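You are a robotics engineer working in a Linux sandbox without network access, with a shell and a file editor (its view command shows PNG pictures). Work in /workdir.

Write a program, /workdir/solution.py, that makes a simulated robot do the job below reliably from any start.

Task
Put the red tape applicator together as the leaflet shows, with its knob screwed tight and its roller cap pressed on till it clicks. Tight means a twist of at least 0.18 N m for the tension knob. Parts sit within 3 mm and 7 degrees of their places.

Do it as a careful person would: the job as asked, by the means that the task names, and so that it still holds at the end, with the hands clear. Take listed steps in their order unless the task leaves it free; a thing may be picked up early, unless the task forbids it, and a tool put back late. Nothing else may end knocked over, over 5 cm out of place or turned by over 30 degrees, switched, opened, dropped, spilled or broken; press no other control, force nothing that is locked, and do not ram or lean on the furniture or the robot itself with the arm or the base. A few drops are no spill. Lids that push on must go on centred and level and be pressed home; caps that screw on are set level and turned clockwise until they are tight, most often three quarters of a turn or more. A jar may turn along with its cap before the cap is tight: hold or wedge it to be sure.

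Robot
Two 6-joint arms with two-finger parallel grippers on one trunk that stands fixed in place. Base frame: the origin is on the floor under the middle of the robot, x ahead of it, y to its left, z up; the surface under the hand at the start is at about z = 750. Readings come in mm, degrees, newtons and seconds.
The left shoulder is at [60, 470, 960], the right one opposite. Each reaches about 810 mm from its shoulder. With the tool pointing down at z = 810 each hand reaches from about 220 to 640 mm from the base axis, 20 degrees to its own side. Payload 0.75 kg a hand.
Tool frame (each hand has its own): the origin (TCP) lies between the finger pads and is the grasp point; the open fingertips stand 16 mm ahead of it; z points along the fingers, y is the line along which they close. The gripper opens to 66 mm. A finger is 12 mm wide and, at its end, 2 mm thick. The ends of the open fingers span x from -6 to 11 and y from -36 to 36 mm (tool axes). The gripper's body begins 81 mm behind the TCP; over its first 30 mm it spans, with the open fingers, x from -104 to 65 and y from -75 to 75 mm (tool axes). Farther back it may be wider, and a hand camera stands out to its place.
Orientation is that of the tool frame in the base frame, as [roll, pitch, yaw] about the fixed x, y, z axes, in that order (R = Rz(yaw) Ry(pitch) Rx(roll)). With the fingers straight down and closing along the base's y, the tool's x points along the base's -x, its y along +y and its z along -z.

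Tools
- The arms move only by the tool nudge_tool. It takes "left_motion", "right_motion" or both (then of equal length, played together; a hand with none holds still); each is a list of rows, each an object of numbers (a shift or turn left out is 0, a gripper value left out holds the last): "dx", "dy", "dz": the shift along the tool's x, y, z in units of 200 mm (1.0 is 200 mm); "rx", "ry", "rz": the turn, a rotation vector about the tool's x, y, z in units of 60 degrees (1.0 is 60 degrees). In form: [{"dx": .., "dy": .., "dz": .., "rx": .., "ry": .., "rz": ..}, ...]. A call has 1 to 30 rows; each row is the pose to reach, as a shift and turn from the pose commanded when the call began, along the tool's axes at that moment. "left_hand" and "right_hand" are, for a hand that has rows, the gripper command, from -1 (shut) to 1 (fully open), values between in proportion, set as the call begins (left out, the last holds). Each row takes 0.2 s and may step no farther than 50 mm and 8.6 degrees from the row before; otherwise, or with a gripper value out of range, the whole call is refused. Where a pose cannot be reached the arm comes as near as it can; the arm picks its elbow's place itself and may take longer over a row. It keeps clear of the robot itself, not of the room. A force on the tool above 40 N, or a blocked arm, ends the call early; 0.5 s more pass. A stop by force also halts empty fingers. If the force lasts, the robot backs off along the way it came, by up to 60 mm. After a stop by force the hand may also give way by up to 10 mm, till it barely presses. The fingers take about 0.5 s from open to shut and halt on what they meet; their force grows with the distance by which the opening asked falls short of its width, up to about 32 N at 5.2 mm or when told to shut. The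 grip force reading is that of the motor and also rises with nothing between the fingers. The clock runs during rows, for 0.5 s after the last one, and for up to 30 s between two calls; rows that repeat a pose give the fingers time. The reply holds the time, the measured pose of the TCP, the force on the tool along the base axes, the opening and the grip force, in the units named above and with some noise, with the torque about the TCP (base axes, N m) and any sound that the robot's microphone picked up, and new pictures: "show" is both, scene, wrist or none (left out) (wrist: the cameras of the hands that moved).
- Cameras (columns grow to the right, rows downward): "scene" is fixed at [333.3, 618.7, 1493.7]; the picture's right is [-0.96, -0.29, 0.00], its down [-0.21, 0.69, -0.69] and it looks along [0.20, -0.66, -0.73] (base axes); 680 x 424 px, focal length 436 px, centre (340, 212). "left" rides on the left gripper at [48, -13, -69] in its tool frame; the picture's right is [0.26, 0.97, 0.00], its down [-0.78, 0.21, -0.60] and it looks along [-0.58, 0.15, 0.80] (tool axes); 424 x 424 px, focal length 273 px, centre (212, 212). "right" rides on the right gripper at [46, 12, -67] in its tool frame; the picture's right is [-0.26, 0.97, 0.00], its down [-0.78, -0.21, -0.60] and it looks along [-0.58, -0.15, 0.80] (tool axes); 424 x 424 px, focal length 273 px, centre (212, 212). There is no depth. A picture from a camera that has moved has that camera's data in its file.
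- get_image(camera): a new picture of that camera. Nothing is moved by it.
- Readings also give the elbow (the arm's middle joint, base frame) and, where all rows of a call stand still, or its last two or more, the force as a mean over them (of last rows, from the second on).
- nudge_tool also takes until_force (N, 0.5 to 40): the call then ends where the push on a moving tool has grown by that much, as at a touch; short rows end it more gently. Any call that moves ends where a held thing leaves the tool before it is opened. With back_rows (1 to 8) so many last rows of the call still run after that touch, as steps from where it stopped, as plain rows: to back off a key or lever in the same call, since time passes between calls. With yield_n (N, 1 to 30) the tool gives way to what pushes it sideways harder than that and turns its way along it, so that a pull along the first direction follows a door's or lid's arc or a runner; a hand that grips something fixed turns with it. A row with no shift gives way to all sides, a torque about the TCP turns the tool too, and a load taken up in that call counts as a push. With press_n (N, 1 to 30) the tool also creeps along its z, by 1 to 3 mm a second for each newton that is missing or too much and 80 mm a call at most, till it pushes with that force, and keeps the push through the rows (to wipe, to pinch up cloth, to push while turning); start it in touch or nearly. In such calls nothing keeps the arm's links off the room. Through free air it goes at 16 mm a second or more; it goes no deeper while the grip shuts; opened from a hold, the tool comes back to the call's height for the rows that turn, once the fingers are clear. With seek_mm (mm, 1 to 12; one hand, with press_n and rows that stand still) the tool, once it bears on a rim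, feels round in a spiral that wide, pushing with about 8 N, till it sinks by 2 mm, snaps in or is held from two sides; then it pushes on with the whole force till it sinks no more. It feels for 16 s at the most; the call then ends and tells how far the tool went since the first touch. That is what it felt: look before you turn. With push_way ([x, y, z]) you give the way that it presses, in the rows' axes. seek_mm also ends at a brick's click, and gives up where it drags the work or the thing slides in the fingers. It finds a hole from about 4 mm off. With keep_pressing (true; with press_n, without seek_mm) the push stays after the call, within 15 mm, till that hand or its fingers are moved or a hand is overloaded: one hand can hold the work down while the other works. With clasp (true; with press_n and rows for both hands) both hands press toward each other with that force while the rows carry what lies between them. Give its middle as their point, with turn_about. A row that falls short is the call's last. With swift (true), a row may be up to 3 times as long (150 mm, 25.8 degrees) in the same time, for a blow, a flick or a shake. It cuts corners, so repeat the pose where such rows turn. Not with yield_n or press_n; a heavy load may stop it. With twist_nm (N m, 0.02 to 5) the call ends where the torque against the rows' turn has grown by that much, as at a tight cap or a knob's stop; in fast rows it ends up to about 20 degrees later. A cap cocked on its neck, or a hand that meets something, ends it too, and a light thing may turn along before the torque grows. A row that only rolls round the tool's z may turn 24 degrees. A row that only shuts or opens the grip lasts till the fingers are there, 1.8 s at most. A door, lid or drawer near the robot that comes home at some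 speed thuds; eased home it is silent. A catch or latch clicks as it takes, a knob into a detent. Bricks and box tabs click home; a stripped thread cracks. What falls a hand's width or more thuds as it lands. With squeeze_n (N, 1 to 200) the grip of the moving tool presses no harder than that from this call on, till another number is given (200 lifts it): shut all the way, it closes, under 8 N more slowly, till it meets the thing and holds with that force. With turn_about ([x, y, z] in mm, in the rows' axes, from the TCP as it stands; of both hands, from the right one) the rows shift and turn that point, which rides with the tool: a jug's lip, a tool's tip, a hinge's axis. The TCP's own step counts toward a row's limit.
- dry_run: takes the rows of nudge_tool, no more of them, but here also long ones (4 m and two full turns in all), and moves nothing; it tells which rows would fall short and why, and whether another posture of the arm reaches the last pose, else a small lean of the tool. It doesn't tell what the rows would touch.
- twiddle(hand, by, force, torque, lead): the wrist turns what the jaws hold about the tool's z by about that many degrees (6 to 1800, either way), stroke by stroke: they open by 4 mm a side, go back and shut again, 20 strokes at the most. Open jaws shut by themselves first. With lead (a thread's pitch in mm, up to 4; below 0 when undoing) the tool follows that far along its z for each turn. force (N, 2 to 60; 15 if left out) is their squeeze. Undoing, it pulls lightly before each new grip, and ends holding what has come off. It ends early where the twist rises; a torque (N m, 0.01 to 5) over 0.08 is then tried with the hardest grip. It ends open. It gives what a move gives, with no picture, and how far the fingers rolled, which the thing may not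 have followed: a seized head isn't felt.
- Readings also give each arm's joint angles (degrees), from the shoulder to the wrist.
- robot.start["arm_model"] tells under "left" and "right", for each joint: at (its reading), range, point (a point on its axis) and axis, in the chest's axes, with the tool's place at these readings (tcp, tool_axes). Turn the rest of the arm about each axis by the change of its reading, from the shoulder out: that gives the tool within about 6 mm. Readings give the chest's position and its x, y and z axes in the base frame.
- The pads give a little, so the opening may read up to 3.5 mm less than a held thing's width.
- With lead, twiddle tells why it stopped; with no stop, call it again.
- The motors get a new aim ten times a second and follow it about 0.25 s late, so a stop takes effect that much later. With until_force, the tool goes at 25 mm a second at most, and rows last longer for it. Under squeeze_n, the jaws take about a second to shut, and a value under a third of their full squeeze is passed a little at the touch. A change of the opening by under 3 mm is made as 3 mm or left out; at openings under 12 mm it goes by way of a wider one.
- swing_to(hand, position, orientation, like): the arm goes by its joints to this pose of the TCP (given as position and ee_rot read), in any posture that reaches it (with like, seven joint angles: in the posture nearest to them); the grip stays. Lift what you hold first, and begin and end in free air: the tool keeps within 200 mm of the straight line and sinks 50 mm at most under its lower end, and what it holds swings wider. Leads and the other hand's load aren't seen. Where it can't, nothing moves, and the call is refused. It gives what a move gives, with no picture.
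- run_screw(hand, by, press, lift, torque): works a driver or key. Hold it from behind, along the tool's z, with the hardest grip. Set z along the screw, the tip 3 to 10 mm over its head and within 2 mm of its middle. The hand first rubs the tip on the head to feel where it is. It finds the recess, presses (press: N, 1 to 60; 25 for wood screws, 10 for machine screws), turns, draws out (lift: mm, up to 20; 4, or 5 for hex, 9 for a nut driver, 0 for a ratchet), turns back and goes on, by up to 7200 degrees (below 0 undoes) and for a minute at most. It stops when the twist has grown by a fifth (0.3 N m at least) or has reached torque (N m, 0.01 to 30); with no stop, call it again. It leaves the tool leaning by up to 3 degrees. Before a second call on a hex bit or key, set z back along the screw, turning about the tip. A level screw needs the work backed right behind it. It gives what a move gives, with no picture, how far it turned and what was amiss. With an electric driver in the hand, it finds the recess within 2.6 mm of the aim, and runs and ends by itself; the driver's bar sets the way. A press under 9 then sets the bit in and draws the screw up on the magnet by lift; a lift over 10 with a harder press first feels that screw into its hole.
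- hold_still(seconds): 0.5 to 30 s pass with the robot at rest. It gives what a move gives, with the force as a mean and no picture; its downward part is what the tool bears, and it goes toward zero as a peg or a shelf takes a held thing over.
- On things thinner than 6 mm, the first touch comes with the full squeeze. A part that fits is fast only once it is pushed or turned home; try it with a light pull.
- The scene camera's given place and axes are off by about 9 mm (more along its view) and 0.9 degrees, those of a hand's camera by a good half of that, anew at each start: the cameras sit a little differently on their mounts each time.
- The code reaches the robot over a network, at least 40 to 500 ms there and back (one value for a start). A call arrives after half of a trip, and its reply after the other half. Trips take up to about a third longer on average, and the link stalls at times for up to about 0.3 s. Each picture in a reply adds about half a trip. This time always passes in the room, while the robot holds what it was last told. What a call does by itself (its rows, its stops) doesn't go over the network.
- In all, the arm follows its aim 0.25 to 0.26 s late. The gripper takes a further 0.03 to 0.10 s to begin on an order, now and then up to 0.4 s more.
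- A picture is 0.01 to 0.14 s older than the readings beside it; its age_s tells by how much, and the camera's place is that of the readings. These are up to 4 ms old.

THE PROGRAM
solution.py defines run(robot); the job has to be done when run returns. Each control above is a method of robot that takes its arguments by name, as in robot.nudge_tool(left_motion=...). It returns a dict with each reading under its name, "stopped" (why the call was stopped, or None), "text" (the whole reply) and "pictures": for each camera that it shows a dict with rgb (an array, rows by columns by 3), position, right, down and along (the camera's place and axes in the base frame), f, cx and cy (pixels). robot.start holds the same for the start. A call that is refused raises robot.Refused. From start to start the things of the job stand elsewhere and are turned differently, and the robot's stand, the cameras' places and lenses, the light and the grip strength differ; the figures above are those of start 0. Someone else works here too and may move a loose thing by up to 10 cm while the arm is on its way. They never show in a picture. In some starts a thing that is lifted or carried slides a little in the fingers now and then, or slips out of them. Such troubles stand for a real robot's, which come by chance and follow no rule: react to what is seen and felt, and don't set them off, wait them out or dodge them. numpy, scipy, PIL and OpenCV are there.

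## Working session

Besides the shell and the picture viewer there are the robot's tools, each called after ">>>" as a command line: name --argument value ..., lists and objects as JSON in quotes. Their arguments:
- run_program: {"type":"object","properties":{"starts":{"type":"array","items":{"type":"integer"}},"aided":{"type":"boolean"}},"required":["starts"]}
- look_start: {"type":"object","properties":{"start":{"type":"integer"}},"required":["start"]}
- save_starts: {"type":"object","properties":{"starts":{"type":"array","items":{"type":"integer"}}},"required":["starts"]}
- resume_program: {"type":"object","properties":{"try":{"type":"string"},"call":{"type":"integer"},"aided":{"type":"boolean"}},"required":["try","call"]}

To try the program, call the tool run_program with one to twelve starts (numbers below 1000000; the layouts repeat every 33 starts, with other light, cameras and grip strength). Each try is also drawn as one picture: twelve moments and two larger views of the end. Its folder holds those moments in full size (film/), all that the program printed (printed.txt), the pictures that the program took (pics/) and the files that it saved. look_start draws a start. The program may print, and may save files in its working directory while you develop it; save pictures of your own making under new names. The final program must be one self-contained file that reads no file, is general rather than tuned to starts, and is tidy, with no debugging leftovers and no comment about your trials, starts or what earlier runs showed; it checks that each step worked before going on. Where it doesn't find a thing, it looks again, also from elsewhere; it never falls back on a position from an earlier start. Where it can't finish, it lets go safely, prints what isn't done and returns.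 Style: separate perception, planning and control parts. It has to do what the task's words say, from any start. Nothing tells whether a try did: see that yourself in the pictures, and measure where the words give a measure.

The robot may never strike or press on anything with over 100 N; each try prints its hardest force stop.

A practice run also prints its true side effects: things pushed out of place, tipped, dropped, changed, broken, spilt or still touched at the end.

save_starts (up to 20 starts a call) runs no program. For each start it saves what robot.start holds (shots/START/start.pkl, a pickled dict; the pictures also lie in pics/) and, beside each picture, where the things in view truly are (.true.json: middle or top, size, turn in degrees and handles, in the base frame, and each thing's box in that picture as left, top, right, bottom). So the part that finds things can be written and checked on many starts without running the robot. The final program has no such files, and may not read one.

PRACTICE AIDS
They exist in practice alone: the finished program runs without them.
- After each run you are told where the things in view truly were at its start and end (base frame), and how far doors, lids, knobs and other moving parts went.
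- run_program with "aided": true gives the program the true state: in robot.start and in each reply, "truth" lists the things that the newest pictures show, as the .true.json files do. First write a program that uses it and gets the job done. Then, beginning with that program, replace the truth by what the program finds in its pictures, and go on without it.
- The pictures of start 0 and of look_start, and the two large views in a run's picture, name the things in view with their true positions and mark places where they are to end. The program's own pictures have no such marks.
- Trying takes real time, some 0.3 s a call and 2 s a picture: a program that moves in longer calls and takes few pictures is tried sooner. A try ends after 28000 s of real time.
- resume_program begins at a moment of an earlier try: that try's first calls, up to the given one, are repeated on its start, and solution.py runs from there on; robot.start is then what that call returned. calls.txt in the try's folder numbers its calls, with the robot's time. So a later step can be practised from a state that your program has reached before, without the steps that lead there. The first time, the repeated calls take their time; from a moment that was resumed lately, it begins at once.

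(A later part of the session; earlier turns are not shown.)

```bash
cd /workdir && cat src/c_arm.py src/d_perception.py
```

```text
# ---------------------------------------------------------------- model of the robot

MOUNTS = {'left': pose((47.9, -12.6, -69.7), np.array([-31.18, -24.0, 72.42]) * DEG),
          'right': pose((47.9, 12.6, -69.5), np.array([-25.69, -33.39, 100.8]) * DEG)}
FULL_OPENING = 66.0
TIP = np.array([4.0, 0.0, 16.0])


def finger_corners(opening, depth):
    """Corners of the cross-section of the finger on the tool's +y side, this far behind its end."""
    inner, outer = opening / 2 + 0.1 * depth, opening / 2 + 2.12 + 0.429 * depth
    return np.array([(x, y, TIP[2] - depth) for x in (8.86 + 0.204 * depth, -0.89 - 0.361 * depth)
                     for y in (inner - 0.045, outer)])


def finger_points(opening):
    corners = np.array([finger_corners(opening, depth) for depth in (0, 3, 6, 10, 14, 19, 25, 32, 40, 50, 60, 70)])
    points = np.concatenate([corners, (corners[:, :2] + corners[:, 2:]) / 2], 1).reshape(-1, 3)
    return np.r_[points, points * (1, -1, 1)]


BODY_POINTS = np.r_[np.mgrid[-104:65:13j, -75:75:11j, -81:-81:1j].reshape(3, -1).T,
                    np.mgrid[-104:90:5j, -75:75:4j, -160:-120:2j].reshape(3, -1).T,
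                    np.mgrid[36:64:3j, -36:36:6j, -57:-57:1j].reshape(3, -1).T]


def hand_points(opening, held):
    """Points on the outside of the hand and of what it holds."""
    load = [apply(held[1], SHAPES[held[0]].underside)] if held else []
    return np.vstack([finger_points(opening)[::3], BODY_POINTS, *load])


class Arm:
    """Kinematics of one arm: as its motors read, and as it truly stands once calibrated."""
    JOINTS = [0, 1, 3, 4, 5, 6]
    HAND_LENGTH = 200.0
    # Expected errors of the joints' zeros, the shoulder's place and the tool's place.
    ERROR_SPREAD = np.r_[np.array([1, 0.7, 0.7, 2.5, 1.5, 2.5]) * DEG, spread(3, 0.4), spread(0.8, 0.3)]

    def __init__(self, start, side):
        model, chest = start['arm_model'][side], np.array(start['chest position'])
        self.side = side
        self.rest = np.radians(model['at'])[self.JOINTS]
        self.limits = np.radians(model['range'])[self.JOINTS]
        self.points = np.array(model['point'])[self.JOINTS] + chest
        self.axes = np.array(model['axis'])[self.JOINTS]
        self.axes /= norm(self.axes)[:, None]
        self.tool = pose(model['tcp'] + chest, Rotation.from_matrix(np.transpose(model['tool_axes'])).as_rotvec())
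        self.shoulder = self.points[1]
        self.errors = np.zeros(18)
        self.mount, self.board_tone = MOUNTS[side], None

    def chain(self, joints):
        """The tool's pose as read, and each joint's twist in the base frame."""
        place, axes, points = np.eye(4), [], []
        for axis, point, angle in zip(self.axes, self.points, joints - self.rest):
            axes.append(place[:3, :3] @ axis)
            points.append(apply(place, point))
            step = pose(turn=axis * angle)
            step[:3, 3] = point - step[:3, :3] @ point
            place = place @ step
        return place @ self.tool, np.c_[np.cross(points, axes), axes].T

    def jacobian(self, joints):
        """Shift and turn of the tool along the base axes for each joint."""
        place, twists = self.chain(joints)
        return adjoint(pose(-place[:3, 3])) @ twists

    def unchain(self, goal, joints):
        """Joints near the given ones that read as this pose, or None."""
        weight = spread(1, 200 / DEG)
        for _ in range(30):
            place, twists = self.chain(joints)
            miss = untwist(goal @ inv(place))
            miss[:3] = goal[:3, 3] - place[:3, 3]
            if norm(miss * weight) < 0.01:
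                return joints
            rate = weight[:, None] * (adjoint(pose(-place[:3, 3])) @ twists)
            step = np.linalg.solve(rate.T @ rate + 4 * np.eye(6), rate.T @ (miss * weight))
            joints = joints + step / max(1, np.abs(step).max() / 0.4)
        return None

    def read(self, reply):
        """The joints, taken from the tool's pose, which is read more finely than they are."""
        joints = np.radians(reply[self.side + '_joint angles'])[self.JOINTS]
        turn = Rotation.from_euler('xyz', reply[self.side + '_ee_rot'], degrees=True).as_rotvec()
        finer = self.unchain(pose(reply[self.side + '_position'], turn), joints)
        return joints if finer is None else finer

    def base_error(self):
        return pose(self.shoulder) @ twist(self.errors[6:12]) @ pose(-self.shoulder)

    def place(self, joints):
        return self.base_error() @ self.chain(joints + self.errors[:6])[0] @ twist(self.errors[12:])

    def error_twists(self, joints):
        """How each of the calibrated errors moves the hand."""
        place, twists = self.chain(joints + self.errors[:6])
        return np.c_[twists, adjoint(pose(self.shoulder)), adjoint(place)]

    def stretch(self, goal):
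        """Distance from the shoulder to the wrist."""
        return norm(goal[..., :3, 3] - self.HAND_LENGTH * goal[..., :3, 2] - self.shoulder)

    def solve(self, goal, near=None):
        """Joints that truly bring the tool to the goal, or None."""
        seed = near
        if near is None:
            x, y, _ = goal[:3, 3] - self.HAND_LENGTH * goal[:3, 2] - self.shoulder
            seed = np.array([-np.arctan2(y, x) * np.sign(-self.axes[0, 2]), 25 * DEG, 85 * DEG, 0, 70 * DEG, 0])
            seed[5] = untwist(inv(self.chain(seed)[0]) @ goal)[5] * np.sign(self.axes[5] @ self.tool[:3, 2])
        joints = self.unchain(inv(self.base_error()) @ goal @ inv(twist(self.errors[12:])), seed + self.errors[:6])
        if joints is None:
            return None
        joints = joints - self.errors[:6]
        if near is None:
            joints[5] = wrap(joints[5])
        margin = (8 if near is None else 1) * DEG
        inside = (joints > self.limits[:, 0] + margin) & (joints < self.limits[:, 1] - margin)
        return joints if inside.all() else None


# ---------------------------------------------------------------- perception

def sample(image, pixels):
    where = (pixels - 0.5).astype(np.float32)
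    return cv2.remap(image, where[..., 0], where[..., 1], cv2.INTER_LINEAR, borderMode=cv2.BORDER_REPLICATE)


def find_edges(image, pixels, normals, reach, polarity=None):
    """Offset along each normal to the best step in the image, and that step's size."""
    offsets = np.arange(-reach - 1.5, reach + 1.51, 0.5)
    lines = pixels[:, None] + offsets[:, None] * normals[:, None]
    profile = sum(sample(image, lines + k * (normals[:, None, ::-1] * (-1, 1))) for k in (-1, 0, 1)) / 3
    steps, offsets = profile[:, 3:] - profile[:, :-3], (offsets[3:] + offsets[:-3]) / 2
    steps = norm(steps) if polarity is None else steps * polarity[:, None]
    before, here, after = steps[:, :-2], steps[:, 1:-1], steps[:, 2:]
    score = np.where((here >= before) & (here > after), here * np.exp(-0.5 * (offsets[1:-1] / reach) ** 2), 0)
    best = np.arange(len(pixels)), score.argmax(1)
    bend = np.minimum(before[best] - 2 * here[best] + after[best], -1e-9)
    fine = np.clip(0.5 * (before[best] - after[best]) / bend, -1, 1) * 0.5
    return offsets[1:-1][best[1]] + fine, np.where(score[best] > 0, here[best], 0)


class Picture:
    """A hand camera's picture; the camera's place follows the arm's calibration."""

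    def __init__(self, arm, reply, held=None):
        data = reply['pictures'][arm.side]
        self.arm, self.joints, self.opening = arm, arm.read(reply), reply[arm.side + '_gripper_width']
        self.raw, self.focal, self.centre = data['rgb'], data['f'], np.array([data['cx'], data['cy']])
        self.size, self.held = np.array(self.raw.shape[1::-1]), held

    def foreseen(self, **state):
        """This camera's geometry with the hand in another state."""
        other = copy(self)
        vars(other).update(state)
        return other

    def smooth(self, blur=0.5):
        return cv2.GaussianBlur(self.raw.astype(np.float32), (0, 0), blur)

    def tool(self):
        return self.arm.place(self.joints)

    def camera(self):
        return self.tool() @ self.arm.mount

    def project(self, points):
        """Pixels of points given in the camera's axes."""
        return points[..., :2] / np.maximum(points[..., 2:], 1) * self.focal + self.centre

    def rays(self, pixels):
        return np.c_[(pixels - self.centre) / self.focal, np.ones(len(pixels))]

    def on_plane(self, pixel, z):
        camera = self.camera()
        ray = camera[:3, :3] @ self.rays(np.array([pixel]))[0]
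        return camera[:3, 3] + ray * (z - camera[2, 3]) / min(ray[2], -0.05)

    def silhouette(self, clouds, grow=0):
        """Mask of the convex hulls of these point sets, given in the camera's axes."""
        mask = np.zeros(self.raw.shape[:2], np.uint8)
        for cloud in clouds:
            hull = cv2.convexHull(((self.project(cloud) - 0.5).clip(-3000, 3000) * 8).round().astype(np.int32))
            cv2.fillConvexPoly(mask, hull, 1, shift=3)
        return cv2.dilate(mask, np.ones((2 * grow + 1,) * 2, np.uint8)) > 0

    def covered(self, but=None):
        """Where the hand itself, or what it holds, is in the way."""
        finger = np.r_[finger_corners(self.opening, 0), finger_corners(self.opening, 50),
                       finger_corners(self.opening, 78)[2:]]
        clouds = [finger, finger * (1, -1, 1)]
        if self.held and self.held[0] != but:
            clouds += [apply(self.held[1], solid.corners) for solid in SHAPES[self.held[0]].bodies]
        return self.silhouette([apply(inv(self.arm.mount), cloud) for cloud in clouds], 4)

    def shows(self, pixels, covered):
        inside = ((pixels > 4) & (pixels < self.size - 4)).all(-1)
        column, row = np.moveaxis(np.where(inside[..., None], pixels, 0).astype(int), -1, 0)
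        return inside & ~covered[row, column]

    def edge_rates(self, points, normals):
        """How far edge points move along their normals for a twist in the camera's axes."""
        rate = np.c_[normals, -(normals * points[:, :2]).sum(1) / points[:, 2]] * self.focal / points[:, 2:]
        return np.c_[rate, np.cross(points, rate)]


def fit_mount(picture):
    """Finds how the camera sits on the hand from the outlines of the open fingers."""
    lines = []
    for way in (1, -1):
        near, far = (finger_corners(picture.opening, depth) * (1, way, 1) for depth in (0, 1))
        for start, step, lengths, outward in ((near[1], far[1] - near[1], np.linspace(2, 26, 25), -way),
                                              (near[2], far[2] - near[2], np.linspace(2, 45, 30), way),
                                              (near[0], near[2] - near[0], np.linspace(0.15, 0.85, 12), way)):
            lines += [(start + step * length, start + step * (length + 0.01 * outward)) for length in lengths]

    def outline(mount):
        points = apply(inv(mount), lines)
        pixels = picture.project(points)
        along = pixels[:, 1] - pixels[:, 0]
        return points[:, 0], pixels[:, 0], along[:, ::-1] * (-1, 1) / norm(along)[:, None]

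    nominal = MOUNTS[picture.arm.side]
    points, _, normals = outline(nominal)
    shifts = np.array(list(product(range(-10, 11), range(-10, 11), range(-16, 17, 2))), float)
    pixels, light = picture.project(points - shifts[:, None]), np.log(picture.smooth(1.5).max(2) + 12)
    contrast = (sample(light, pixels + 4 * normals) - sample(light, pixels - 4 * normals)).clip(-0.3, 0.5)
    error = np.r_[shifts[contrast.sum(1).argmax()], 0, 0, 0]
    grey, prior = picture.smooth(0.6).mean(2), np.diag(spread((3, 3, 6), 0.3) ** -2)
    for reach in (6, 4, 4, 3, 3, 2, 2, 2, 2):
        points, pixels, normals = outline(nominal @ twist(error))
        image, least = (np.log(grey + 12), 0.15) if reach > 3 else (grey, 6)
        offset, step = find_edges(image, pixels, normals, reach, np.ones(len(pixels)))
        weight = 3 * (step > least) * (pixels < picture.size - 3).all(1) / (1 + (4 * offset / reach) ** 2)
        rate = -picture.edge_rates(points, normals)
        error += np.linalg.solve(rate.T * weight @ rate + prior, rate.T @ (weight * offset) - prior @ error)
    return nominal @ twist(error), np.mean((step > least) & (np.abs(offset) < 0.6))


def tones(picture):
    """Logarithms of red over green, blue over green and green."""
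    red, green, blue = np.log(picture.smooth(0.8) + 8).transpose(2, 0, 1)
    return np.dstack([red - green, blue - green, green])


def over(value, level, width=0.06):
    return np.clip((value - level) / width + 0.5, 0, 1)


def likeness(picture, name):
    """For each pixel, from 0 to 1, how much its colour is that of the named thing."""
    if name == 'frame':
        red, green, blue = picture.smooth(0.8).transpose(2, 0, 1)
        return over(np.minimum(red - green, red - 2 * green + blue) / (red + 15), 0.12, 0.2)
    red, blue, light = (tones(picture) - picture.arm.board_tone).transpose(2, 0, 1)
    grey = over(blue - red, 0.14, 0.14) * over(0.48, blue) * over(red, -0.3) * over(0.1, red)
    if name == 'ring':
        return over(-0.3, red, 0.4) * over(0.3, blue, 0.2)
    if name == 'cap':
        return over(blue, 0.42, 0.3) * over(-0.15, red)
    if name == 'hub':
        return grey * over(light, -1.15, 0.3)
    if name in ('knob', 'roller'):
        return np.maximum(grey * over(-0.35, light, 0.2), over(-1.3, light, 0.3) * over(0.2, red))
    if name == 'tape':
        return np.maximum(over(red - blue, 0.25, 0.2) * over(blue, -0.65, 0.2) * over(0.35, red), grey)
    if name == 'holder':
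        return over(red + 0.35 * blue, 0.035, 0.04) * over(0.3, red) * over(0.3, np.abs(blue)) * over(0, light, 0.2)
    yellow = over(-0.33 if name == 'collar' else -0.42, blue, 0.35)
    return np.maximum(yellow, over(light, 0.5, 0.2)) if name == 'collar' else yellow


def belief(mm, degrees, axes=np.eye(4)):
    """Inverse covariance of a thing's pose, from its spreads along and about axes that are placed on the thing."""
    carry = adjoint(inv(axes))
    return carry.T * spread(mm, degrees) ** -2.0 @ carry


class Sight:
    """How a thing at a given pose shows in a picture, where the hand and other things may hide it."""

    def __init__(self, picture, scene, name, place):
        self.picture, self.scene, self.name, self.shape, self.place = picture, scene, name, SHAPES[name], place
        self.camera, self.covered = picture.camera(), picture.covered(but=name)

    def visible_edges(self):
        """Edge points in the camera's axes, their pixels and normals, and on which side an outline has the thing."""
        seen = inv(self.camera) @ self.place
        eye, project = inv(seen)[:3, 3], self.picture.project
        edges = self.shape.edges_from(eye)
        ends = project(apply(seen, edges))
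        counts = np.clip(norm(ends[:, 1] - ends[:, 0]) / 3, 1, 100).round().astype(int)
        index = np.repeat(np.arange(len(edges)), counts)
        share = (np.arange(len(index)) - (np.cumsum(counts) - counts)[index] + 0.5) / counts[index]
        own = edges[index, 0] + share[:, None] * (edges[index, 1] - edges[index, 0])
< truncated lines 300-309 >
...), along[:, ::-1] * (-1, 1) / (norm(along)[:, None] + 1e-9)
        beside = [apply(inv(seen), self.picture.rays(pixels + way * 0.7 * normals) * 2000) for way in (1, -1)]
        hits = [np.any([solid.hides(eye, far, 0) for solid in self.shape.solids], 0) for far in beside]
        return points, pixels, normals, hits[0] * 1.0 - hits[1]

    def rates(self, points, normals):
        return self.picture.edge_rates(points, normals) @ adjoint(inv(self.camera) @ self.place)

    def doubt(self, point):
        """How uncertain a fit would leave this point of the thing."""
        points, _, normals, polarity = self.visible_edges()
        rate, carry = self.rates(points, normals), adjoint(pose(-np.asarray(point)))[:3]
        information = rate.T * np.where(polarity != 0, 0.5, 0.2) @ rate
        return np.sqrt(np.trace(carry @ np.linalg.inv(information + belief(3, 1.5)) @ carry.T))


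class Fit(Sight):
    """A thing's pose in a picture, found by laying its model's edges on those that show.

    place: the pose; information: its inverse covariance in the thing's axes, from the picture alone;
    count: its edge points in view; agreement: the share of them that lie on an edge of the picture;
    support: that share of its outline.
    """

    def __init__(self, picture, scene, name, guess, prior, coarse=(8, 6, 4, 3)):
        super().__init__(picture, scene, name, guess)
        self.guess, self.count, self.support, self.agreement, self.information = guess, 0, 0.0, 0.0, np.zeros((6, 6))
        self.colour, self.likeness = picture.smooth(), likeness(picture, name) if coarse and name != 'bar' else None
        for reach in tuple(coarse) + (2.5, 2, 1.5, 1.5, 1.2):
            points, pixels, normals, polarity = self.visible_edges()
            if len(points) < 8:
                return
            offset, found = self.measure(pixels, normals, polarity, reach)
            rate = self.rates(points, normals)
            weight = found / (1 + ((2 if reach > 2.5 else 4) * offset / reach) ** 2) / (0.4 * reach) ** 2
            self.information = rate.T * weight @ rate
            pull = rate.T @ (weight * offset) + prior @ untwist(inv(self.place) @ guess)
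            self.place = self.place @ twist(np.linalg.solve(self.information + prior, pull))
        close = found & (np.abs(offset) < 0.7)
        self.count, self.agreement = len(close), close.mean()
        self.support = (close[polarity != 0].sum() + self.agreement) / (np.count_nonzero(polarity) + 1)

    def holds(self, count, share):
        return self.count >= count and min(self.support, self.agreement) >= share

    def measure(self, pixels, normals, polarity, reach):
        if reach > 2.5 and self.likeness is not None:
            offset, step = find_edges(self.likeness, pixels, normals, reach, polarity)
            return offset, step > 0.1
        offset, step = find_edges(self.colour, pixels, normals, reach)
        return offset, step > 5


def best_fit(picture, scene, name, guess, prior):
    """The better of the fits from this guess with and without a search by colour."""
    fits = [Fit(picture, scene, name, guess, prior)]
    if not fits[0].holds(0, 0.85):
        fits.append(Fit(picture, scene, name, guess, prior, ()))
    return max(fits, key=lambda fit: fit.support + fit.agreement)


GRID = 2.0
WORK_AREA = np.dstack(np.meshgrid(np.arange(130, 780, GRID), np.arange(-640, 640, GRID)))


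def from_above(pictures, images, area, z):
    """Weighted sum of these images, laid on a level plane, and the sum of the weights."""
    total, weights = 0, 0
    for picture, image in zip(pictures, images):
        points = apply(inv(picture.camera()), np.dstack([area, np.full(area.shape[:2], z)]))
        pixels = picture.project(points)
        weight = np.float32(picture.shows(pixels, picture.covered()) * (300 / norm(points)) ** 2)
        total, weights = total + (sample(image, pixels).T * weight.T).T, weights + weight
    return total, weights


def board_tone(pictures):
    """The board's colour to this camera: the median over the middle of the work area."""
    total, weights = from_above(pictures, map(tones, pictures), WORK_AREA[150:-150, 70:-100], BOARD_Z)
    return np.median(total[weights > 0] / weights[weights > 0, None], 0).astype(np.float32)


def find_board(pictures):
    """Pose of the rectangle along whose border the colour steps most clearly from the board's to another."""
    total, weights = from_above(pictures, [tones(p) - p.arm.board_tone for p in pictures], WORK_AREA, BOARD_Z)
    unlike = np.minimum(norm(total / (weights[..., None] + 1e-6) / (0.1, 0.1, 0.5)), 1.5)
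    unlike = np.where(weights > 0, unlike, 0.5).astype(np.float32)
    area, found = np.dstack(np.mgrid[-230:231, -120:121][::-1]) * GRID, []
    for yaw in np.arange(-8, 8.1, 0.5) * DEG:
        outside = (np.abs(area @ rot((0, 0, yaw))[:2, :2]) - np.array(BOARD_SIZE) / 2).max(2)
        border = np.float32(np.clip(outside / GRID, -1, 1) * np.exp(-(outside / 8) ** 2))
        score = cv2.filter2D(unlike - 0.5, -1, border, borderType=cv2.BORDER_CONSTANT)
        found.append((score.max(), flat(*WORK_AREA.reshape(-1, 2)[score.argmax()], yaw)))
    return max(found, key=lambda entry: entry[0])[1]


def spots(pictures, name, allowed, count):
    """The likeliest places of a thing, at any turn: its colour fills its sections, and not the ring around them."""
    shape, likes, score = SHAPES[name], [likeness(picture, name) for picture in pictures], 0
    steps = int((shape.radius + 12) / GRID)
    radius = norm(np.dstack(np.mgrid[-steps:steps + 1, -steps:steps + 1])) * GRID
    rows, columns = (np.flatnonzero(allowed.any(axis)) for axis in (1, 0))
    window = np.s_[max(rows[0] - steps, 0):rows[-1] + steps, max(columns[0] - steps, 0):columns[-1] + steps]
    area, radii = WORK_AREA[window], np.arange(0, shape.radius + 3, 1.0)
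    heights = [1.5] if name == 'frame' else [1.5, 0.5 * shape.height, 0.8 * shape.height]
    for z in heights:
        share = [np.mean(shape.distance(at_height(polygon(r, 60), z)) < 0) for r in radii]
        total, weights = from_above(pictures, likes, area, BOARD_Z + z)
        reach = radii[np.flatnonzero(share)[-1]]
        for sign, kernel in ((1, np.interp(radius, radii, share)), (-0.8, (radius > reach + 2) & (radius < reach + 11))):
            filled, seen = (cv2.filter2D(image, -1, np.float32(kernel / kernel.sum())) for image in (total, weights))
            score = score + sign * filled / (seen + 0.15) / len(heights)
    score, found = np.where(allowed[window], score, 0), []
    while len(found) < count and score.max() > 0.12:
        found.append(area.reshape(-1, 2)[score.argmax()])
        score[norm(area - found[-1]) < shape.radius + 8] = 0
    return found


def matches(picture, scene, name, guesses, leeway):
    """Slides the thing's silhouette over its colour, from each guess; gives (score, pose) pairs, the best first."""
    shape, back, clear = SHAPES[name], inv(picture.camera()), np.float32(~picture.covered())
    pad, found = 450, []
    like, clear = np.pad(likeness(picture, name) * clear, pad), np.pad(clear, pad)
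    layers = [(solid.corners, 1.0) for solid in shape.solids]
    if name == 'frame':
        layers += [(apply(seat, SHAPES[part].corners), 0.0) for part, seat in scene.mounted.items()]
    for guess in guesses:
        seen = back @ guess
        middle = apply(seen, (0, 0, shape.height / 4))
        scale = picture.focal / max(middle[2], 50)
        reach, band = min(int(leeway * scale) + 1, 150), int((45 if name == 'frame' else max(0.2 * shape.radius, 4)) * scale) + 1
        layers.sort(key=lambda layer: (layer[0][:, 2].max() > 5, -norm(apply(seen, layer[0].mean(0)))))
        clouds = [picture.project(apply(seen, corners)) for corners, _ in layers]
        low, high = np.vstack(clouds).min(0).astype(int) - band - 1, np.vstack(clouds).max(0).astype(int) + band + 2
        (x0, y0), (x1, y1) = low - reach + pad, high + reach + pad
        if min(x0, y0) < 0 or max(x1, y1) > len(like):
            continue
        inside, whole = np.zeros((2, *(high - low)[::-1]), np.float32)
        for cloud, (_, value) in zip(clouds, layers):
            hull = cv2.convexHull(((cloud - 0.5 - low) * 8).astype(np.int32))
            cv2.fillConvexPoly(inside, hull, value, shift=3)
            cv2.fillConvexPoly(whole, hull, 1.0, shift=3)
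        stamps = inside, cv2.dilate(whole, np.ones((2 * band + 1,) * 2)) - inside
        filled, shown = ([cv2.matchTemplate(image[y0:y1, x0:x1], stamp, cv2.TM_CCORR) for stamp in stamps]
                         for image in (like, clear))
        sizes = [0.85 * part + 0.15 * stamp.sum() + 1e-6 for part, stamp in zip(shown, stamps)]
        score = filled[0] / (sizes[0] + filled[1]) if name == 'frame' else filled[0] / sizes[0] - filled[1] / sizes[1]
        _, best, _, shift = cv2.minMaxLoc(score)
        spot = picture.on_plane(picture.project(middle) + shift - reach, BOARD_Z + shape.height / 4)
        found.append((best, flat(*spot[:2], yaw_of(guess))))
    return sorted(found, key=lambda entry: -entry[0])


def turned(name, spot, step):
    """The thing's poses on this spot, in steps of so many degrees."""
    return [flat(*spot, yaw) for yaw in np.arange(0, SHAPES[name].period or DEG, step * DEG)]


def locate(picture, scene, name, spot, rough=False):
    """The best fit of a thing that stands near this spot, or None; rough is for an arm not yet calibrated."""
    shape, fits, guesses = SHAPES[name], [], turned(name, spot, 20)
    prior = belief(25, 7) if rough else belief((6, 6, 1.5), (0.4, 0.4, 8))
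    coarse = (24, 18, 14, 12, 10, 8, 6, 5, 4, 3)[0 if rough else 3 if name == 'frame' else 7:]
    tries, apart = (9, 5 * DEG) if name == 'hub' else (4, min(25 * DEG, shape.period / 4))
    for leeway in (100, 40) if name == 'frame' else [max(0.7 * shape.radius, 8)]:
        guesses = [place for _, place in matches(picture, scene, name, guesses, leeway)[:8]]
    guesses = turned(name, guesses[0][:2, 3], 10) if guesses else []
    for score, place in matches(picture, scene, name, guesses, max(0.3 * shape.radius, 5)):
        fresh = all(abs(wrap(yaw_of(place) - yaw_of(fit.guess), shape.period)) > apart for fit in fits)
        if score > 0.25 and fresh and len(fits) < tries and all(fit.agreement < 0.9 for fit in fits):
            fits.append(Fit(picture, scene, name, place, prior, coarse))
            fits[-1].merit = score + fits[-1].support + 2 * fits[-1].agreement
    fits = [fit for fit in fits if (fit.holds(100, 0.68) if name == 'frame' else fit.count > 14 and fit.support > 0.55)]
    return max(fits, key=lambda fit: fit.merit, default=None)


def find_frame(picture, scene, guess=None):
    """The frame's fit, at the guess or wherever else in this picture it is, or None."""
    if guess is not None:
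        fit = Fit(picture, scene, 'frame', guess, belief(6, 2), (12, 8, 6, 4, 3))
        if fit.holds(80, 0.72):
            return fit
    allowed = np.ones(WORK_AREA.shape[:2], bool) if scene.board is None else scene.within_board(WORK_AREA) > -40
    for spot in spots([picture], 'frame', allowed, 3):
        fit = locate(picture, scene, 'frame', spot, rough=scene.board is None)
        if fit:
            return fit
    return None


def find_thing(pictures, scene, name):
    """The best fit of a thing in any of these pictures, or None."""
    allowed, fits = scene.within_board(WORK_AREA) > -25, []
    for other, place in scene.others(name, 'bar'):
        allowed &= norm(WORK_AREA - place[:2, 3]) > (30 if other in ('frame', 'grip') else SHAPES[other].radius)
    for spot in spots(pictures, name, allowed, 3):
        middle = np.array([*spot, BOARD_Z + SHAPES[name].height / 2])
        views = [p for p in pictures if p.shows(p.project(apply(inv(p.camera()), middle)), p.covered())]
        views.sort(key=lambda picture: norm(picture.camera()[:3, 3] - middle))
        fits += [locate(picture, scene, name, spot) for picture in views[:3]]
    return max(filter(None, fits), key=lambda fit: fit.merit, default=None)


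class Calibration:
    """Finds both arms' errors from sightings of the frame, which lies flat on the board."""
    NOISE = np.diag(spread(0.25, 0.08) ** 2)

    def __init__(self, arms):
        self.arms, self.sightings, self.stands = list(arms), [], []

    def add(self, fit, moved=False):
        """Takes a sighting in, as of the frame where it last stood or, if that fits far better, in a new place."""
        if not fit.holds(0, 0.7):
            return
        seen = inv(fit.camera) @ fit.place
        carry = adjoint(seen)
        scatter = carry @ np.linalg.inv(fit.information + 1e-6 * np.eye(6)) @ carry.T + self.NOISE
        sighting = (fit.picture.arm, fit.picture.joints, seen, np.linalg.cholesky(np.linalg.inv(scatter)).T)
        errors, stands, sightings, trials = [arm.errors for arm in self.arms], self.stands, self.sightings, []
        for anew in (False, True)[moved or not stands:]:
            self.restore(errors, stands + [level(fit.place, BOARD_Z)] * anew, sightings)
            self.sightings = sightings + [(*sighting, len(self.stands) - 1)]
            trials.append((self.solve() + 25 * anew, [arm.errors for arm in self.arms], self.stands, self.sightings))
        self.restore(*min(trials, key=lambda trial: trial[0])[1:])
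        self.solve()

    def restore(self, errors, stands, sightings):
        self.stands, self.sightings = stands, sightings
        for arm, error in zip(self.arms, errors):
            arm.errors = error

    def solve(self):
        size = 36 + 3 * len(self.stands)
        prior = np.r_[Arm.ERROR_SPREAD, Arm.ERROR_SPREAD, np.full(size - 36, 1e3)] ** -2
        for leniency in (1e4, 1e3, 200, 50, 25, 25, 25):
            state = np.r_[self.arms[0].errors, self.arms[1].errors, np.zeros(size - 36)]
            normal, pull, cost = np.diag(prior), -prior * state, prior @ state ** 2
            for arm, joints, seen, whiten, stand in self.sightings:
                back, first = inv(arm.place(joints) @ arm.mount), 18 * self.arms.index(arm)
                miss = whiten @ untwist(seen @ inv(back @ self.stands[stand]))
                twists = np.c_[-arm.error_twists(joints), adjoint(self.stands[stand])[:, (0, 1, 5)]]
                rate, index = whiten @ adjoint(back) @ twists, np.r_[first:first + 18, 36 + 3 * stand + np.arange(3)]
                weight = 1 / (1 + miss @ miss / leniency)
                normal[np.ix_(index, index)] += weight * rate.T @ rate
                pull[index] += weight * rate.T @ miss
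                cost -= leniency * np.log(weight)
            step = np.linalg.solve(normal, pull)
            for arm, change in zip(self.arms, (step[:18], step[18:36])):
                arm.errors = arm.errors + change
            self.stands = [place @ flat(*change, z=0) for place, change in zip(self.stands, step[36:].reshape(-1, 3))]
        self.covariance = np.linalg.inv(normal)
        return cost
```

```bash
cd /workdir && cat src/e_planning.py src/f_control.py
```

```text
# ---------------------------------------------------------------- planning

REACH = 598.0


def azimuth(arm, point):
    x, y = np.asarray(point)[:2] - arm.shoulder[:2]
    return np.arctan2(y, x)


def view_poses(arm, point, distance, lowest, rolls=(0,)):
    """Tool poses from which the point shows above the fingers, those that look most steeply first."""
    ray = arm.mount[:3, :3] @ (0, -0.41, 0.912)
    found = []
    for turn, tilt, roll in product(range(-90, 91, 15), range(-15, 41, 5), rolls):
        place = pointing((0, 0, 0), azimuth(arm, point) + turn * DEG, tilt * DEG, roll * DEG)
        place[:3, 3] = point - place[:3, :3] @ (arm.mount[:3, 3] + distance * ray)
        x, y, z = place[:3, 3]
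        if 240 < arm.stretch(place) < REACH - 8 and z > lowest and x > 190 and y * SIDES[arm.side] > -120:
            found.append((np.arccos(-place[2, :3] @ ray) + 0.1 * abs(turn * DEG), place))
    return [place for _, place in sorted(found, key=lambda entry: entry[0])]


def view_pose(arm, point, distance, lowest=BOARD_Z + 110):
    for farther in range(0, 400, 30):
        for place in view_poses(arm, point, distance + farther, lowest):
            if arm.solve(place) is not None:
                return place
    raise Trouble('no view of a place can be reached')


def telling_views(calibration, arm, point, count):
    """Views of the frame that together tell most about this arm's errors."""
    options = []
    for distance in range(230, 560, 40):
        if len(options) < 60:
            for place in view_poses(arm, point, distance, BOARD_Z + 130, (-15, 0, 15))[::4]:
                joints = arm.solve(place)
                if joints is not None and place[0, 3] < 480:
                    twists = np.c_[-arm.error_twists(joints), adjoint(calibration.stands[-1])[:, (0, 1, 5)]]
                    blur = spread(0.4, 0.15) * distance / 230
                    options.append((place, joints, adjoint(pose(-point)) @ twists / blur[:, None]))
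    first = 18 * calibration.arms.index(arm)
    index = np.r_[first:first + 18, -3:0]
    known, chosen = np.linalg.inv(calibration.covariance[np.ix_(index, index)]), []
    for _ in range(min(count, len(options))):
        chosen.append(options.pop(np.argmax([np.linalg.slogdet(known + rate.T @ rate)[1] for _, _, rate in options])))
        known = known + chosen[-1][2].T @ chosen[-1][2]
    return [place for place, _, _ in sorted(chosen, key=lambda option: option[1][5])]


def views_near(arm, tool, point):
    """Poses headed like this one from which the point shows, and a price for how far off each is."""
    views, prices = [], []
    for lean, distance, (right, down) in product((0, 15, 30, 45), (135, 175, 225),
                                                 ((0, -0.45), (-0.4, -0.3), (0.4, -0.3), (0, -0.1))):
        view = tool @ pose(turn=(0, lean * DEG, 0))
        ray = np.array([right, down, 1]) / norm((right, down, 1))
        view[:3, 3] = point - view[:3, :3] @ apply(arm.mount, distance * ray)
        in_range = view[2, 0] < 0.3 and 230 < arm.stretch(view) < REACH
        views.append(view)
        prices.append(norm(view[:3, 3] - tool[:3, 3]) / 600 + lean / 250 if in_range else np.inf)
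    return np.array(views), np.array(prices)


def clearest_views(picture, scene, tool, marks):
    """Tool poses near this one, the best first for placing these marks: pairs of a name and a point on that thing."""
    arm, places, options = picture.arm, scene.places(), []
    point = apply(places[marks[0][0]], marks[0][1])
    lowest = max(places[name][2, 3] + SHAPES[name].height for name, _ in marks) + 12
    views, prices = views_near(arm, tool, point)
    points = hand_points(picture.opening, picture.held)
    clear = Relief(scene).gaps(views, points, 20) > 12
    for view, price in zip(views[clear], prices[clear]):
        joints = arm.solve(view) if price < np.inf and apply(view, points)[:, 2].min() > lowest else None
        if joints is not None:
            sights = [Sight(picture.foreseen(joints=joints), scene, name, places[name]) for name, _ in marks]
            options.append((price + sum(sight.doubt(mark[1]) for sight, mark in zip(sights, marks)), view))
    return [view for _, view in sorted(options, key=lambda option: option[0])] or [view_pose(arm, point, 230, lowest + 70)]


class Relief:
    """Heights of all that stands about, on a grid of 1 mm. Beyond the board the room is given a wide berth."""
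    CORNER, CELLS = np.array([0, -800]), np.array([900, 1600])

    def __init__(self, scene, *without):
        x, y = np.ogrid[:self.CELLS[0], :self.CELLS[1]]
        x, y = x + self.CORNER[0] - scene.board[0, 3], y + self.CORNER[1] - scene.board[1, 3]
        (a, b), (c, d) = scene.board[:2, :2]
        beyond = np.maximum(a * x + c * y - BOARD_SIZE[0] / 2, 0.5 * (np.abs(b * x + d * y) - BOARD_SIZE[1] / 2))
        heights = np.clip((beyond - 30) / 0.6, 0, 255).astype(np.uint8)
        solids = [apply(place, solid.corners) for name, place in scene.others(*without) for solid in SHAPES[name].bodies]
        for corners in sorted(solids, key=lambda corners: corners[:, 2].max()):
            hull = cv2.convexHull(((corners[:, :2] - self.CORNER)[:, ::-1] * 8).astype(np.int32))
            cv2.fillConvexPoly(heights, hull, int(corners[:, 2].max() - BOARD_Z), shift=3)
        self.widened = {}
        for reach in range(1, 21):
            heights = cv2.dilate(heights, cv2.getStructuringElement(reach % 2, (3, 3)))
            if reach in (1, 3, 6, 10, 20):
                self.widened[reach] = heights

    def gaps(self, places, points, reach):
        """For each pose, the least height of its points over what lies within this reach of them."""
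        world = points @ places[:, :3, :3].transpose(0, 2, 1) + places[:, None, :3, 3]
        x, y = np.moveaxis((world[..., :2] - self.CORNER).round().clip(0, self.CELLS - 1).astype(int), -1, 0)
        return (world[..., 2] - BOARD_Z - self.widened[reach][x, y]).min(1)

    def crowding(self, places, opening):
        """A price for how near the hand comes to things at each pose."""
        fingers, price = finger_points(opening), 0
        for points, reach, least, fine in ((fingers, 1, -1, np.inf), (fingers, 3, -1, 3), (fingers, 6, -1, 1),
                                           (BODY_POINTS, 10, 4, np.inf), (BODY_POINTS, 20, 10, 2)):
            price = price + np.where(self.gaps(places, points, reach) < least, fine, 0)
        return price


class Pinch:
    """A way to hold a thing: at this spot of its top, this deep, across this width, maybe by a part on it."""

    def __init__(self, top, depth, width, spot=(0, 0), heading=0, on_axis=False, by=None, price=0):
        self.top, self.depth, self.width, self.spot, self.heading = top, depth, width, spot, heading * DEG
        self.by, self.price = by, price
        self.pad = np.array([0 if on_axis else TIP[0] - 0.04 * depth, 0, TIP[2] - depth / 2])

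    def hold(self, tilt):
        """The tool's pose in the thing's axes."""
        z = self.top - self.depth + self.depth / 2 * np.cos(tilt) + (8.9 - self.pad[0]) * np.sin(tilt)
        return pointing((*self.spot, z), self.heading, tilt) @ pose(-self.pad)


PINCHES = {
    'frame': [pinch for heading in range(0, 360, 20) for pinch in (
        Pinch(SPINDLE_TOP, 18, 8, SPINDLE, heading),
        Pinch(SPINDLE_TOP, 9, 8, SPINDLE, heading, by='hub', price=4),
        Pinch(PLATE_TOP + 85, 11, 31, SPINDLE, heading, by='knob'))],
    'ring': [Pinch(8, 7.2, 32)],
    'hub': [Pinch(53, 14, 22, heading=45)],
    'tape': [Pinch(48, 22, 12.7, (0, y)) for y in (-44.2, 44.2)],
    'collar': [Pinch(8, 7.2, 26)],
    'knob': [Pinch(16, 11, 31, heading=15, on_axis=True)],
    'roller': [Pinch(54, 24, 22)],
    'cap': [Pinch(14, 11.5, 15)],
    'bar': [Pinch(60, 18, 3, heading=heading) for heading in (0, 180)],
    'grip': [Pinch(41.4, 10, 12.4)],
}
TILTS = range(0, 50, 7)
RELEASE_PLAY = 10.0
GRIP_DROP = 10.5


def alike(name, place):
    """The poses in which the thing fills the same space."""
    return np.array([place @ flat(0, 0, yaw, 0) for yaw in np.arange(0, 359 * DEG, SHAPES[name].period or 10 * DEG)])


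def effort(arm, relief, places, opening):
    """A price for working at each pose: the arm's stretch, the wrist's turn and the nearness of things."""
    stretch = np.maximum(arm.stretch(places), arm.stretch(up(40) @ places))
    x, y = (places[:, :2, 3] - arm.shoulder[:2]).T
    turn = np.abs(wrap(np.arctan2(-places[:, 1, 0], -places[:, 0, 0]) - np.arctan2(y, x))) / DEG
    price = (turn / 80) ** 2 + np.maximum(stretch - 560, 0) / 20
    price[(stretch > REACH) | (arm.stretch(places) < 215) | (turn > 150)] = np.inf
    able = np.isfinite(price)
    price[able] += relief.crowding(places[able], opening)
    return price


def easiest(arm, relief, places, hold, opening, prices=0):
    """The lowest price of working with this hold on a thing at one of these poses, and that pose."""
    prices = prices + effort(arm, relief, places @ hold, opening)
    for index in np.argsort(prices)[:4]:
        if np.isfinite(prices[index]) and arm.solve(places[index] @ hold) is not None:
            return prices[index], places[index]
    return np.inf, None


Move = namedtuple('Move', 'price arm name pinch hold opening start goal')


def plan_move(scene, arms, name, goals, prices=0, tilts=TILTS):
    """The easiest way to take a thing to one of these poses, or None."""
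    here, there, moves = Relief(scene), Relief(scene, name, *(scene.mounted if name == 'frame' else ())), []
    starts = alike(name, scene.loose[name])
    for tilt, arm, pinch, play in product(tilts, arms, PINCHES[name], (18, 11)):
        price, hold = tilt / 7 + 1.5 * (play < 18) + pinch.price, pinch.hold(tilt * DEG)
        if pinch.by in (None, *scene.mounted) and all(price < move.price for move in moves):
            taking, start = easiest(arm, here, starts, hold, pinch.width + play)
            if start is not None:
                putting, goal = easiest(arm, there, goals, hold, pinch.width + RELEASE_PLAY, prices)
                if goal is not None:
                    moves.append(Move(price + taking + putting, arm, name, pinch, hold, pinch.width + play, start, goal))
    return min(moves, key=lambda move: move.price, default=None)


def seats(scene, name):
    """The poses in which a part may be let go on the frame."""
    spot, z, _ = SEATS[name]
    seat = scene.loose['frame'] @ flat(*spot, 0, z + (GRIP_DROP if name == 'grip' else 0))
    return alike(name, seat)


def raised(arm, place, z):
    """The pose lifted to this height, and drawn in as far as the arm needs."""
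    place = up(max(0, z - place[2, 3])) @ place
    inward = np.r_[arm.shoulder[:2] - place[:2, 3], 0]
    return pose(inward / norm(inward) * 1.2 * max(0, arm.stretch(place) - REACH)) @ place


def route(arm, relief, joints, goal, points):
    """The ends of the lowest swing that takes these points of the hand clear from above here to above the goal."""
    start = arm.place(joints)
    for z in np.arange(min(start[2, 3], goal[2, 3]), BOARD_Z + 330, 15):
        ends = raised(arm, start, z), raised(arm, goal, z)
        first, last = arm.solve(ends[0], joints), arm.solve(ends[1])
        if first is not None and last is not None:
            shares = np.linspace(0, 1, int(np.abs(last - first).max() / (2.5 * DEG)) + 3)
            places = np.array([arm.place(first + (last - first) * share) for share in shares])
            if relief.gaps(places, points, 20).min() > 10:
                return ends
    raise Trouble('no free way for the hand')


def free_spots(scene, name, spots, *without):
    """Those of these poses in which the thing stands on the board, well clear of all others."""
    shape, relief = SHAPES[name], Relief(scene, name, *without)
    inside = np.array([scene.within_board(apply(spot, shape.underside)).min() > 4 for spot in spots])
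    return spots[inside & (relief.gaps(spots, shape.underside, 20) > -1)]


def strain_at_work(arms, frame):
    """By how much the arms are short of reaching all seats on the frame with the fingers straight down."""
    left, right = (arm.shoulder[:2] for arm in arms)
    spindle, pin, socket, notch = (apply(frame, (*spot, 0))[:2] for spot in (SPINDLE, PIN, SOCKET, NOTCH))
    return max(norm(spindle - left) - 560, norm(pin - right) - 565, norm(socket - right) - 570,
               norm(notch - right) - 645, abs(wrap(yaw_of(frame) + 90 * DEG)) / DEG - 40)


def in_the_way(scene, frame):
    """The loose things that leave too little room for work on a frame at this pose."""
    room = Prism(rectangle(-100, 105, -78, 70), -10, 200)
    return [name for name, place in scene.loose.items() if name != 'frame'
            and room.distance(apply(inv(frame) @ place, SHAPES[name].underside)).min() < 0]


def work_place(scene, arms):
    """Where the frame is best worked on, and the things that have to make way for that."""
    options = []
    for x, y, yaw in product(range(320, 430, 10), range(-60, 70, 10), range(-120, -59, 15)):
        frame = flat(x, y, yaw * DEG)
        strain, inside = strain_at_work(arms, frame), scene.within_board(apply(frame, SHAPES['frame'].underside)).min()
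        if strain < 15 and inside > -12:
            names = in_the_way(scene, frame)
            price = max(strain, -15) / 5 + 4 * max(strain, 0) + max(0, 5 - inside) / 2 + abs(yaw + 90) / 30
            price += 3 * len(names) + 100 * (scene_hits(scene, frame, 'holder'))
            options.append((price, frame, [name for name in names if name not in ('holder', 'bar')]))
    return min(options, key=lambda option: option[0])[1:]


def scene_hits(scene, frame, name):
    points = apply(inv(frame) @ scene.loose[name], SHAPES[name].underside)
    return Prism(rectangle(-95, 95, -65, 61), -10, 200).distance(points).min() < 0


def frame_stops(scene, goal):
    """Free poses for the frame on its way to a goal, and a price for each."""
    spots = np.array([flat(x, y, yaw * DEG) for x in goal[0, 3] + np.arange(-60, 121, 20)
                      for y in goal[1, 3] + np.arange(-90, 91, 30) for yaw in range(0, 360, 30)])
    spots = free_spots(scene, 'frame', spots, *scene.mounted)
    prices = [norm(spot[:2, 3] - goal[:2, 3]) / 15 + abs(wrap(yaw_of(spot) - yaw_of(goal))) for spot in spots]
    best = np.argsort(prices)[:120]
    return spots[best], np.array(prices)[best]


def side_spots(scene, name, frame, near):
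    """Free poses on the board, away from a frame at work, and a price for each."""
    spots = np.array([flat(x, y) for x in range(220, 520, 20) for y in range(-460, 461, 20)])
    away = Prism(rectangle(-105, 110, -85, 75), -10, 200).distance(apply(inv(frame), spots[:, :3, 3]))
    spots = free_spots(scene, name, spots[away > SHAPES[name].radius])
    side = 1 if SEATS[name][0] is SPINDLE else -1
    prices = np.maximum(norm(spots[:, :2, 3] - (60, 470 * side)) - 480, 0) / 10
    prices += norm(spots[:, :2, 3] - near) / 150
    best = np.argsort(prices)[:25]
    yaws = alike(name, np.eye(4)) if SHAPES[name].period != np.pi else alike('ring', np.eye(4))
    return (spots[best, None] @ yaws).reshape(-1, 4, 4), np.repeat(prices[best], len(yaws))


# ---------------------------------------------------------------- control

class Hand:
    """Moves one hand to true poses, leading each soft joint by its sag and its friction.

    joints, place: where the hand is; target: the joints last wanted; aim: the joints last commanded;
    way: how each joint last moved, from -1 to 1; held: the name of what it holds and that thing's pose in the tool.
    """

    def __init__(self, robot, side):
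        self.robot, self.side, self.arm = robot, side, Arm(robot.start, side)
        self.way, self.held, self.pinch, self.hold, self.sounds = np.zeros(6), None, None, None, []
        self.note(robot.start)
        self.picture = Picture(self.arm, robot.start)
        self.target, self.aim = self.joints, self.joints + self.lead(self.joints, self.way)

    @property
    def place(self):
        return self.arm.place(self.joints)

    def note(self, reply):
        self.reply, self.joints, self.opening = reply, self.arm.read(reply), reply[self.side + '_gripper_width']
        self.torque = reply[self.side + '_torque'][2]
        if reply.get('heard'):
            log('   heard', reply['heard'])  #D
            self.sounds.append(str(reply['heard']))

    def holds(self):
        """Whether the fingers still stand as wide as what they took."""
        return self.held is not None and -2.5 < self.opening - self.pinch.width < 2 and self.opening > 0.6

    def heard(self, word):
        return any(word in sound for sound in self.sounds)

    def check_grip(self):
        if self.held and not self.holds():
            raise Trouble(f'the {self.held[0]} is not between the fingers')

    def lead(self, joints, way):
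        """By how much the command has to be ahead of joints that move this way."""
        load = np.clip(np.sin(joints[1]), -0.3, 0.8)
        sag = np.array([0, -0.72 - 0.9 * load, -0.52, 0, 0, 0])
        return (sag + way * np.array([0.24, 0.48 + 0.45 * load, 0.38, 0.15, 0.08, 0.18])) * DEG

    def send(self, aims, **options):
        back = inv(self.arm.chain(self.aim)[0])
        rows = [untwist(back @ self.arm.chain(aim)[0]) / spread(200, 60) for aim in aims]
        motion = [dict(zip(('dx', 'dy', 'dz', 'rx', 'ry', 'rz'), map(float, row))) for row in rows]
        self.note(self.robot.nudge_tool(**{self.side + '_motion': motion}, **options))
        self.aim = aims[-1]
        if self.reply['stopped']:
            log('   stopped:', self.reply['stopped'])  #D
            self.target, self.aim = self.joints, self.joints + self.lead(self.joints, self.way)
        self.check_grip()

    def follow(self, path, **options):
        """Runs along a path of joints; tells whether it got to the end."""
        offset, aims = self.aim - self.target - self.lead(self.target, self.way), []
        for joints in path:
            self.way, self.target = np.clip(self.way + (joints - self.target) / (0.06 * DEG), -1, 1), joints
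            aims.append(joints + self.lead(joints, self.way) + offset)
        for first in range(0, len(aims), 30):
            self.send(aims[first:first + 30], **options)
            if self.reply['stopped']:
                return False
        return True

    def swing(self, goal, speed=30):
        """Goes by the joints to a pose, through free air."""
        end, start = self.arm.solve(goal), self.joints
        if end is None:
            raise Trouble('a pose is out of reach')
        places = [self.arm.place(start + (end - start) * share) for share in np.linspace(0, 1, 9)]
        steps = np.array([untwist(inv(a) @ b) for a, b in zip(places, places[1:])])
        rows = int(8 * 1.57 * max(norm(steps[:, :3]).max() / speed, norm(steps[:, 3:]).max() / (7 * DEG))) + 2
        self.target = self.aim - self.lead(start, self.way)
        if not self.follow([start + (end - start) * share for share in eased(rows)] + [end]):
            raise Trouble('the arm was stopped on its way')
        self.aim = np.clip(self.aim, *(self.joints + self.lead(self.joints, way) for way in (-1.5, 1.5)))
        self.target = self.joints

    def slide(self, goal, speed=12, **options):
        """Goes straight to a pose; tells whether it got to the end."""
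        start, joints, path = self.arm.place(self.target), self.target, []
        step = untwist(inv(start) @ goal)
        for share in eased(int(1.57 * max(norm(step[:3]) / speed, norm(step[3:]) / (4 * DEG))) + 1):
            joints = self.arm.solve(between(start, goal, share), joints)
            if joints is None:
                raise Trouble('a pose is out of reach')
            path.append(joints)
        return self.follow(path + path[-1:], **options)

    def shift(self, step, speed=4, **options):
        return self.slide(pose(step) @ self.arm.place(self.target), speed, **options)

    def settle(self, goal, point, tolerance, tries=4):
        """In free air, corrects until this point of the tool is where the goal has it."""
        for _ in range(tries):
            miss = apply(goal, point) - apply(self.place, point)
            log('   settle', miss)  #D
            if norm(miss[:2]) < tolerance and abs(miss[2]) < 2 * tolerance:
                break
            self.shift(0.7 * miss * (1, 1, abs(miss[2]) > tolerance))
        joints = self.arm.solve(goal, self.joints)
        self.target = self.joints if joints is None else joints

    def roll(self, angle, step=8 * DEG, sink=0, **options):
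        """Turns the hand about its own axis by the last joint, counter-clockwise from above; may sink meanwhile."""
        lower = self.arm.solve(up(-sink) @ self.arm.place(self.target), self.target)
        change = (lower - self.target) + np.r_[np.zeros(5), angle]
        return self.follow([self.target + change * share for share in np.linspace(0, 1, int(abs(angle) / step) + 2)[1:]],
                           **options)

    def travel(self, goal, relief):
        """Goes up, across and down to a pose, clear of all things."""
        first, last = route(self.arm, relief, self.joints, goal, hand_points(self.opening, self.held))
        if norm(first[:3, 3] - self.place[:3, 3]) > 1:
            self.slide(first, 20)
        self.swing(last, 22 if self.held else 35)
        if norm(last[:3, 3] - goal[:3, 3]) > 1:
            self.slide(goal, 20)

    def fingers(self, opening):
        return {self.side + '_hand': float(np.clip(2 * opening / FULL_OPENING - 1, -1, 1))}

    def grip(self, opening, **options):
        self.send([self.aim] * 3, **self.fingers(opening), **options)

    def open(self):
        if self.opening < FULL_OPENING - 3:
            self.grip(FULL_OPENING)

    def look(self):
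        self.send([self.aim], show='wrist')
        self.picture = Picture(self.arm, self.reply, self.held)
        return self.picture


def eased(rows):
    return np.sin(np.linspace(0, np.pi / 2, rows + 1)[1:]) ** 2
```

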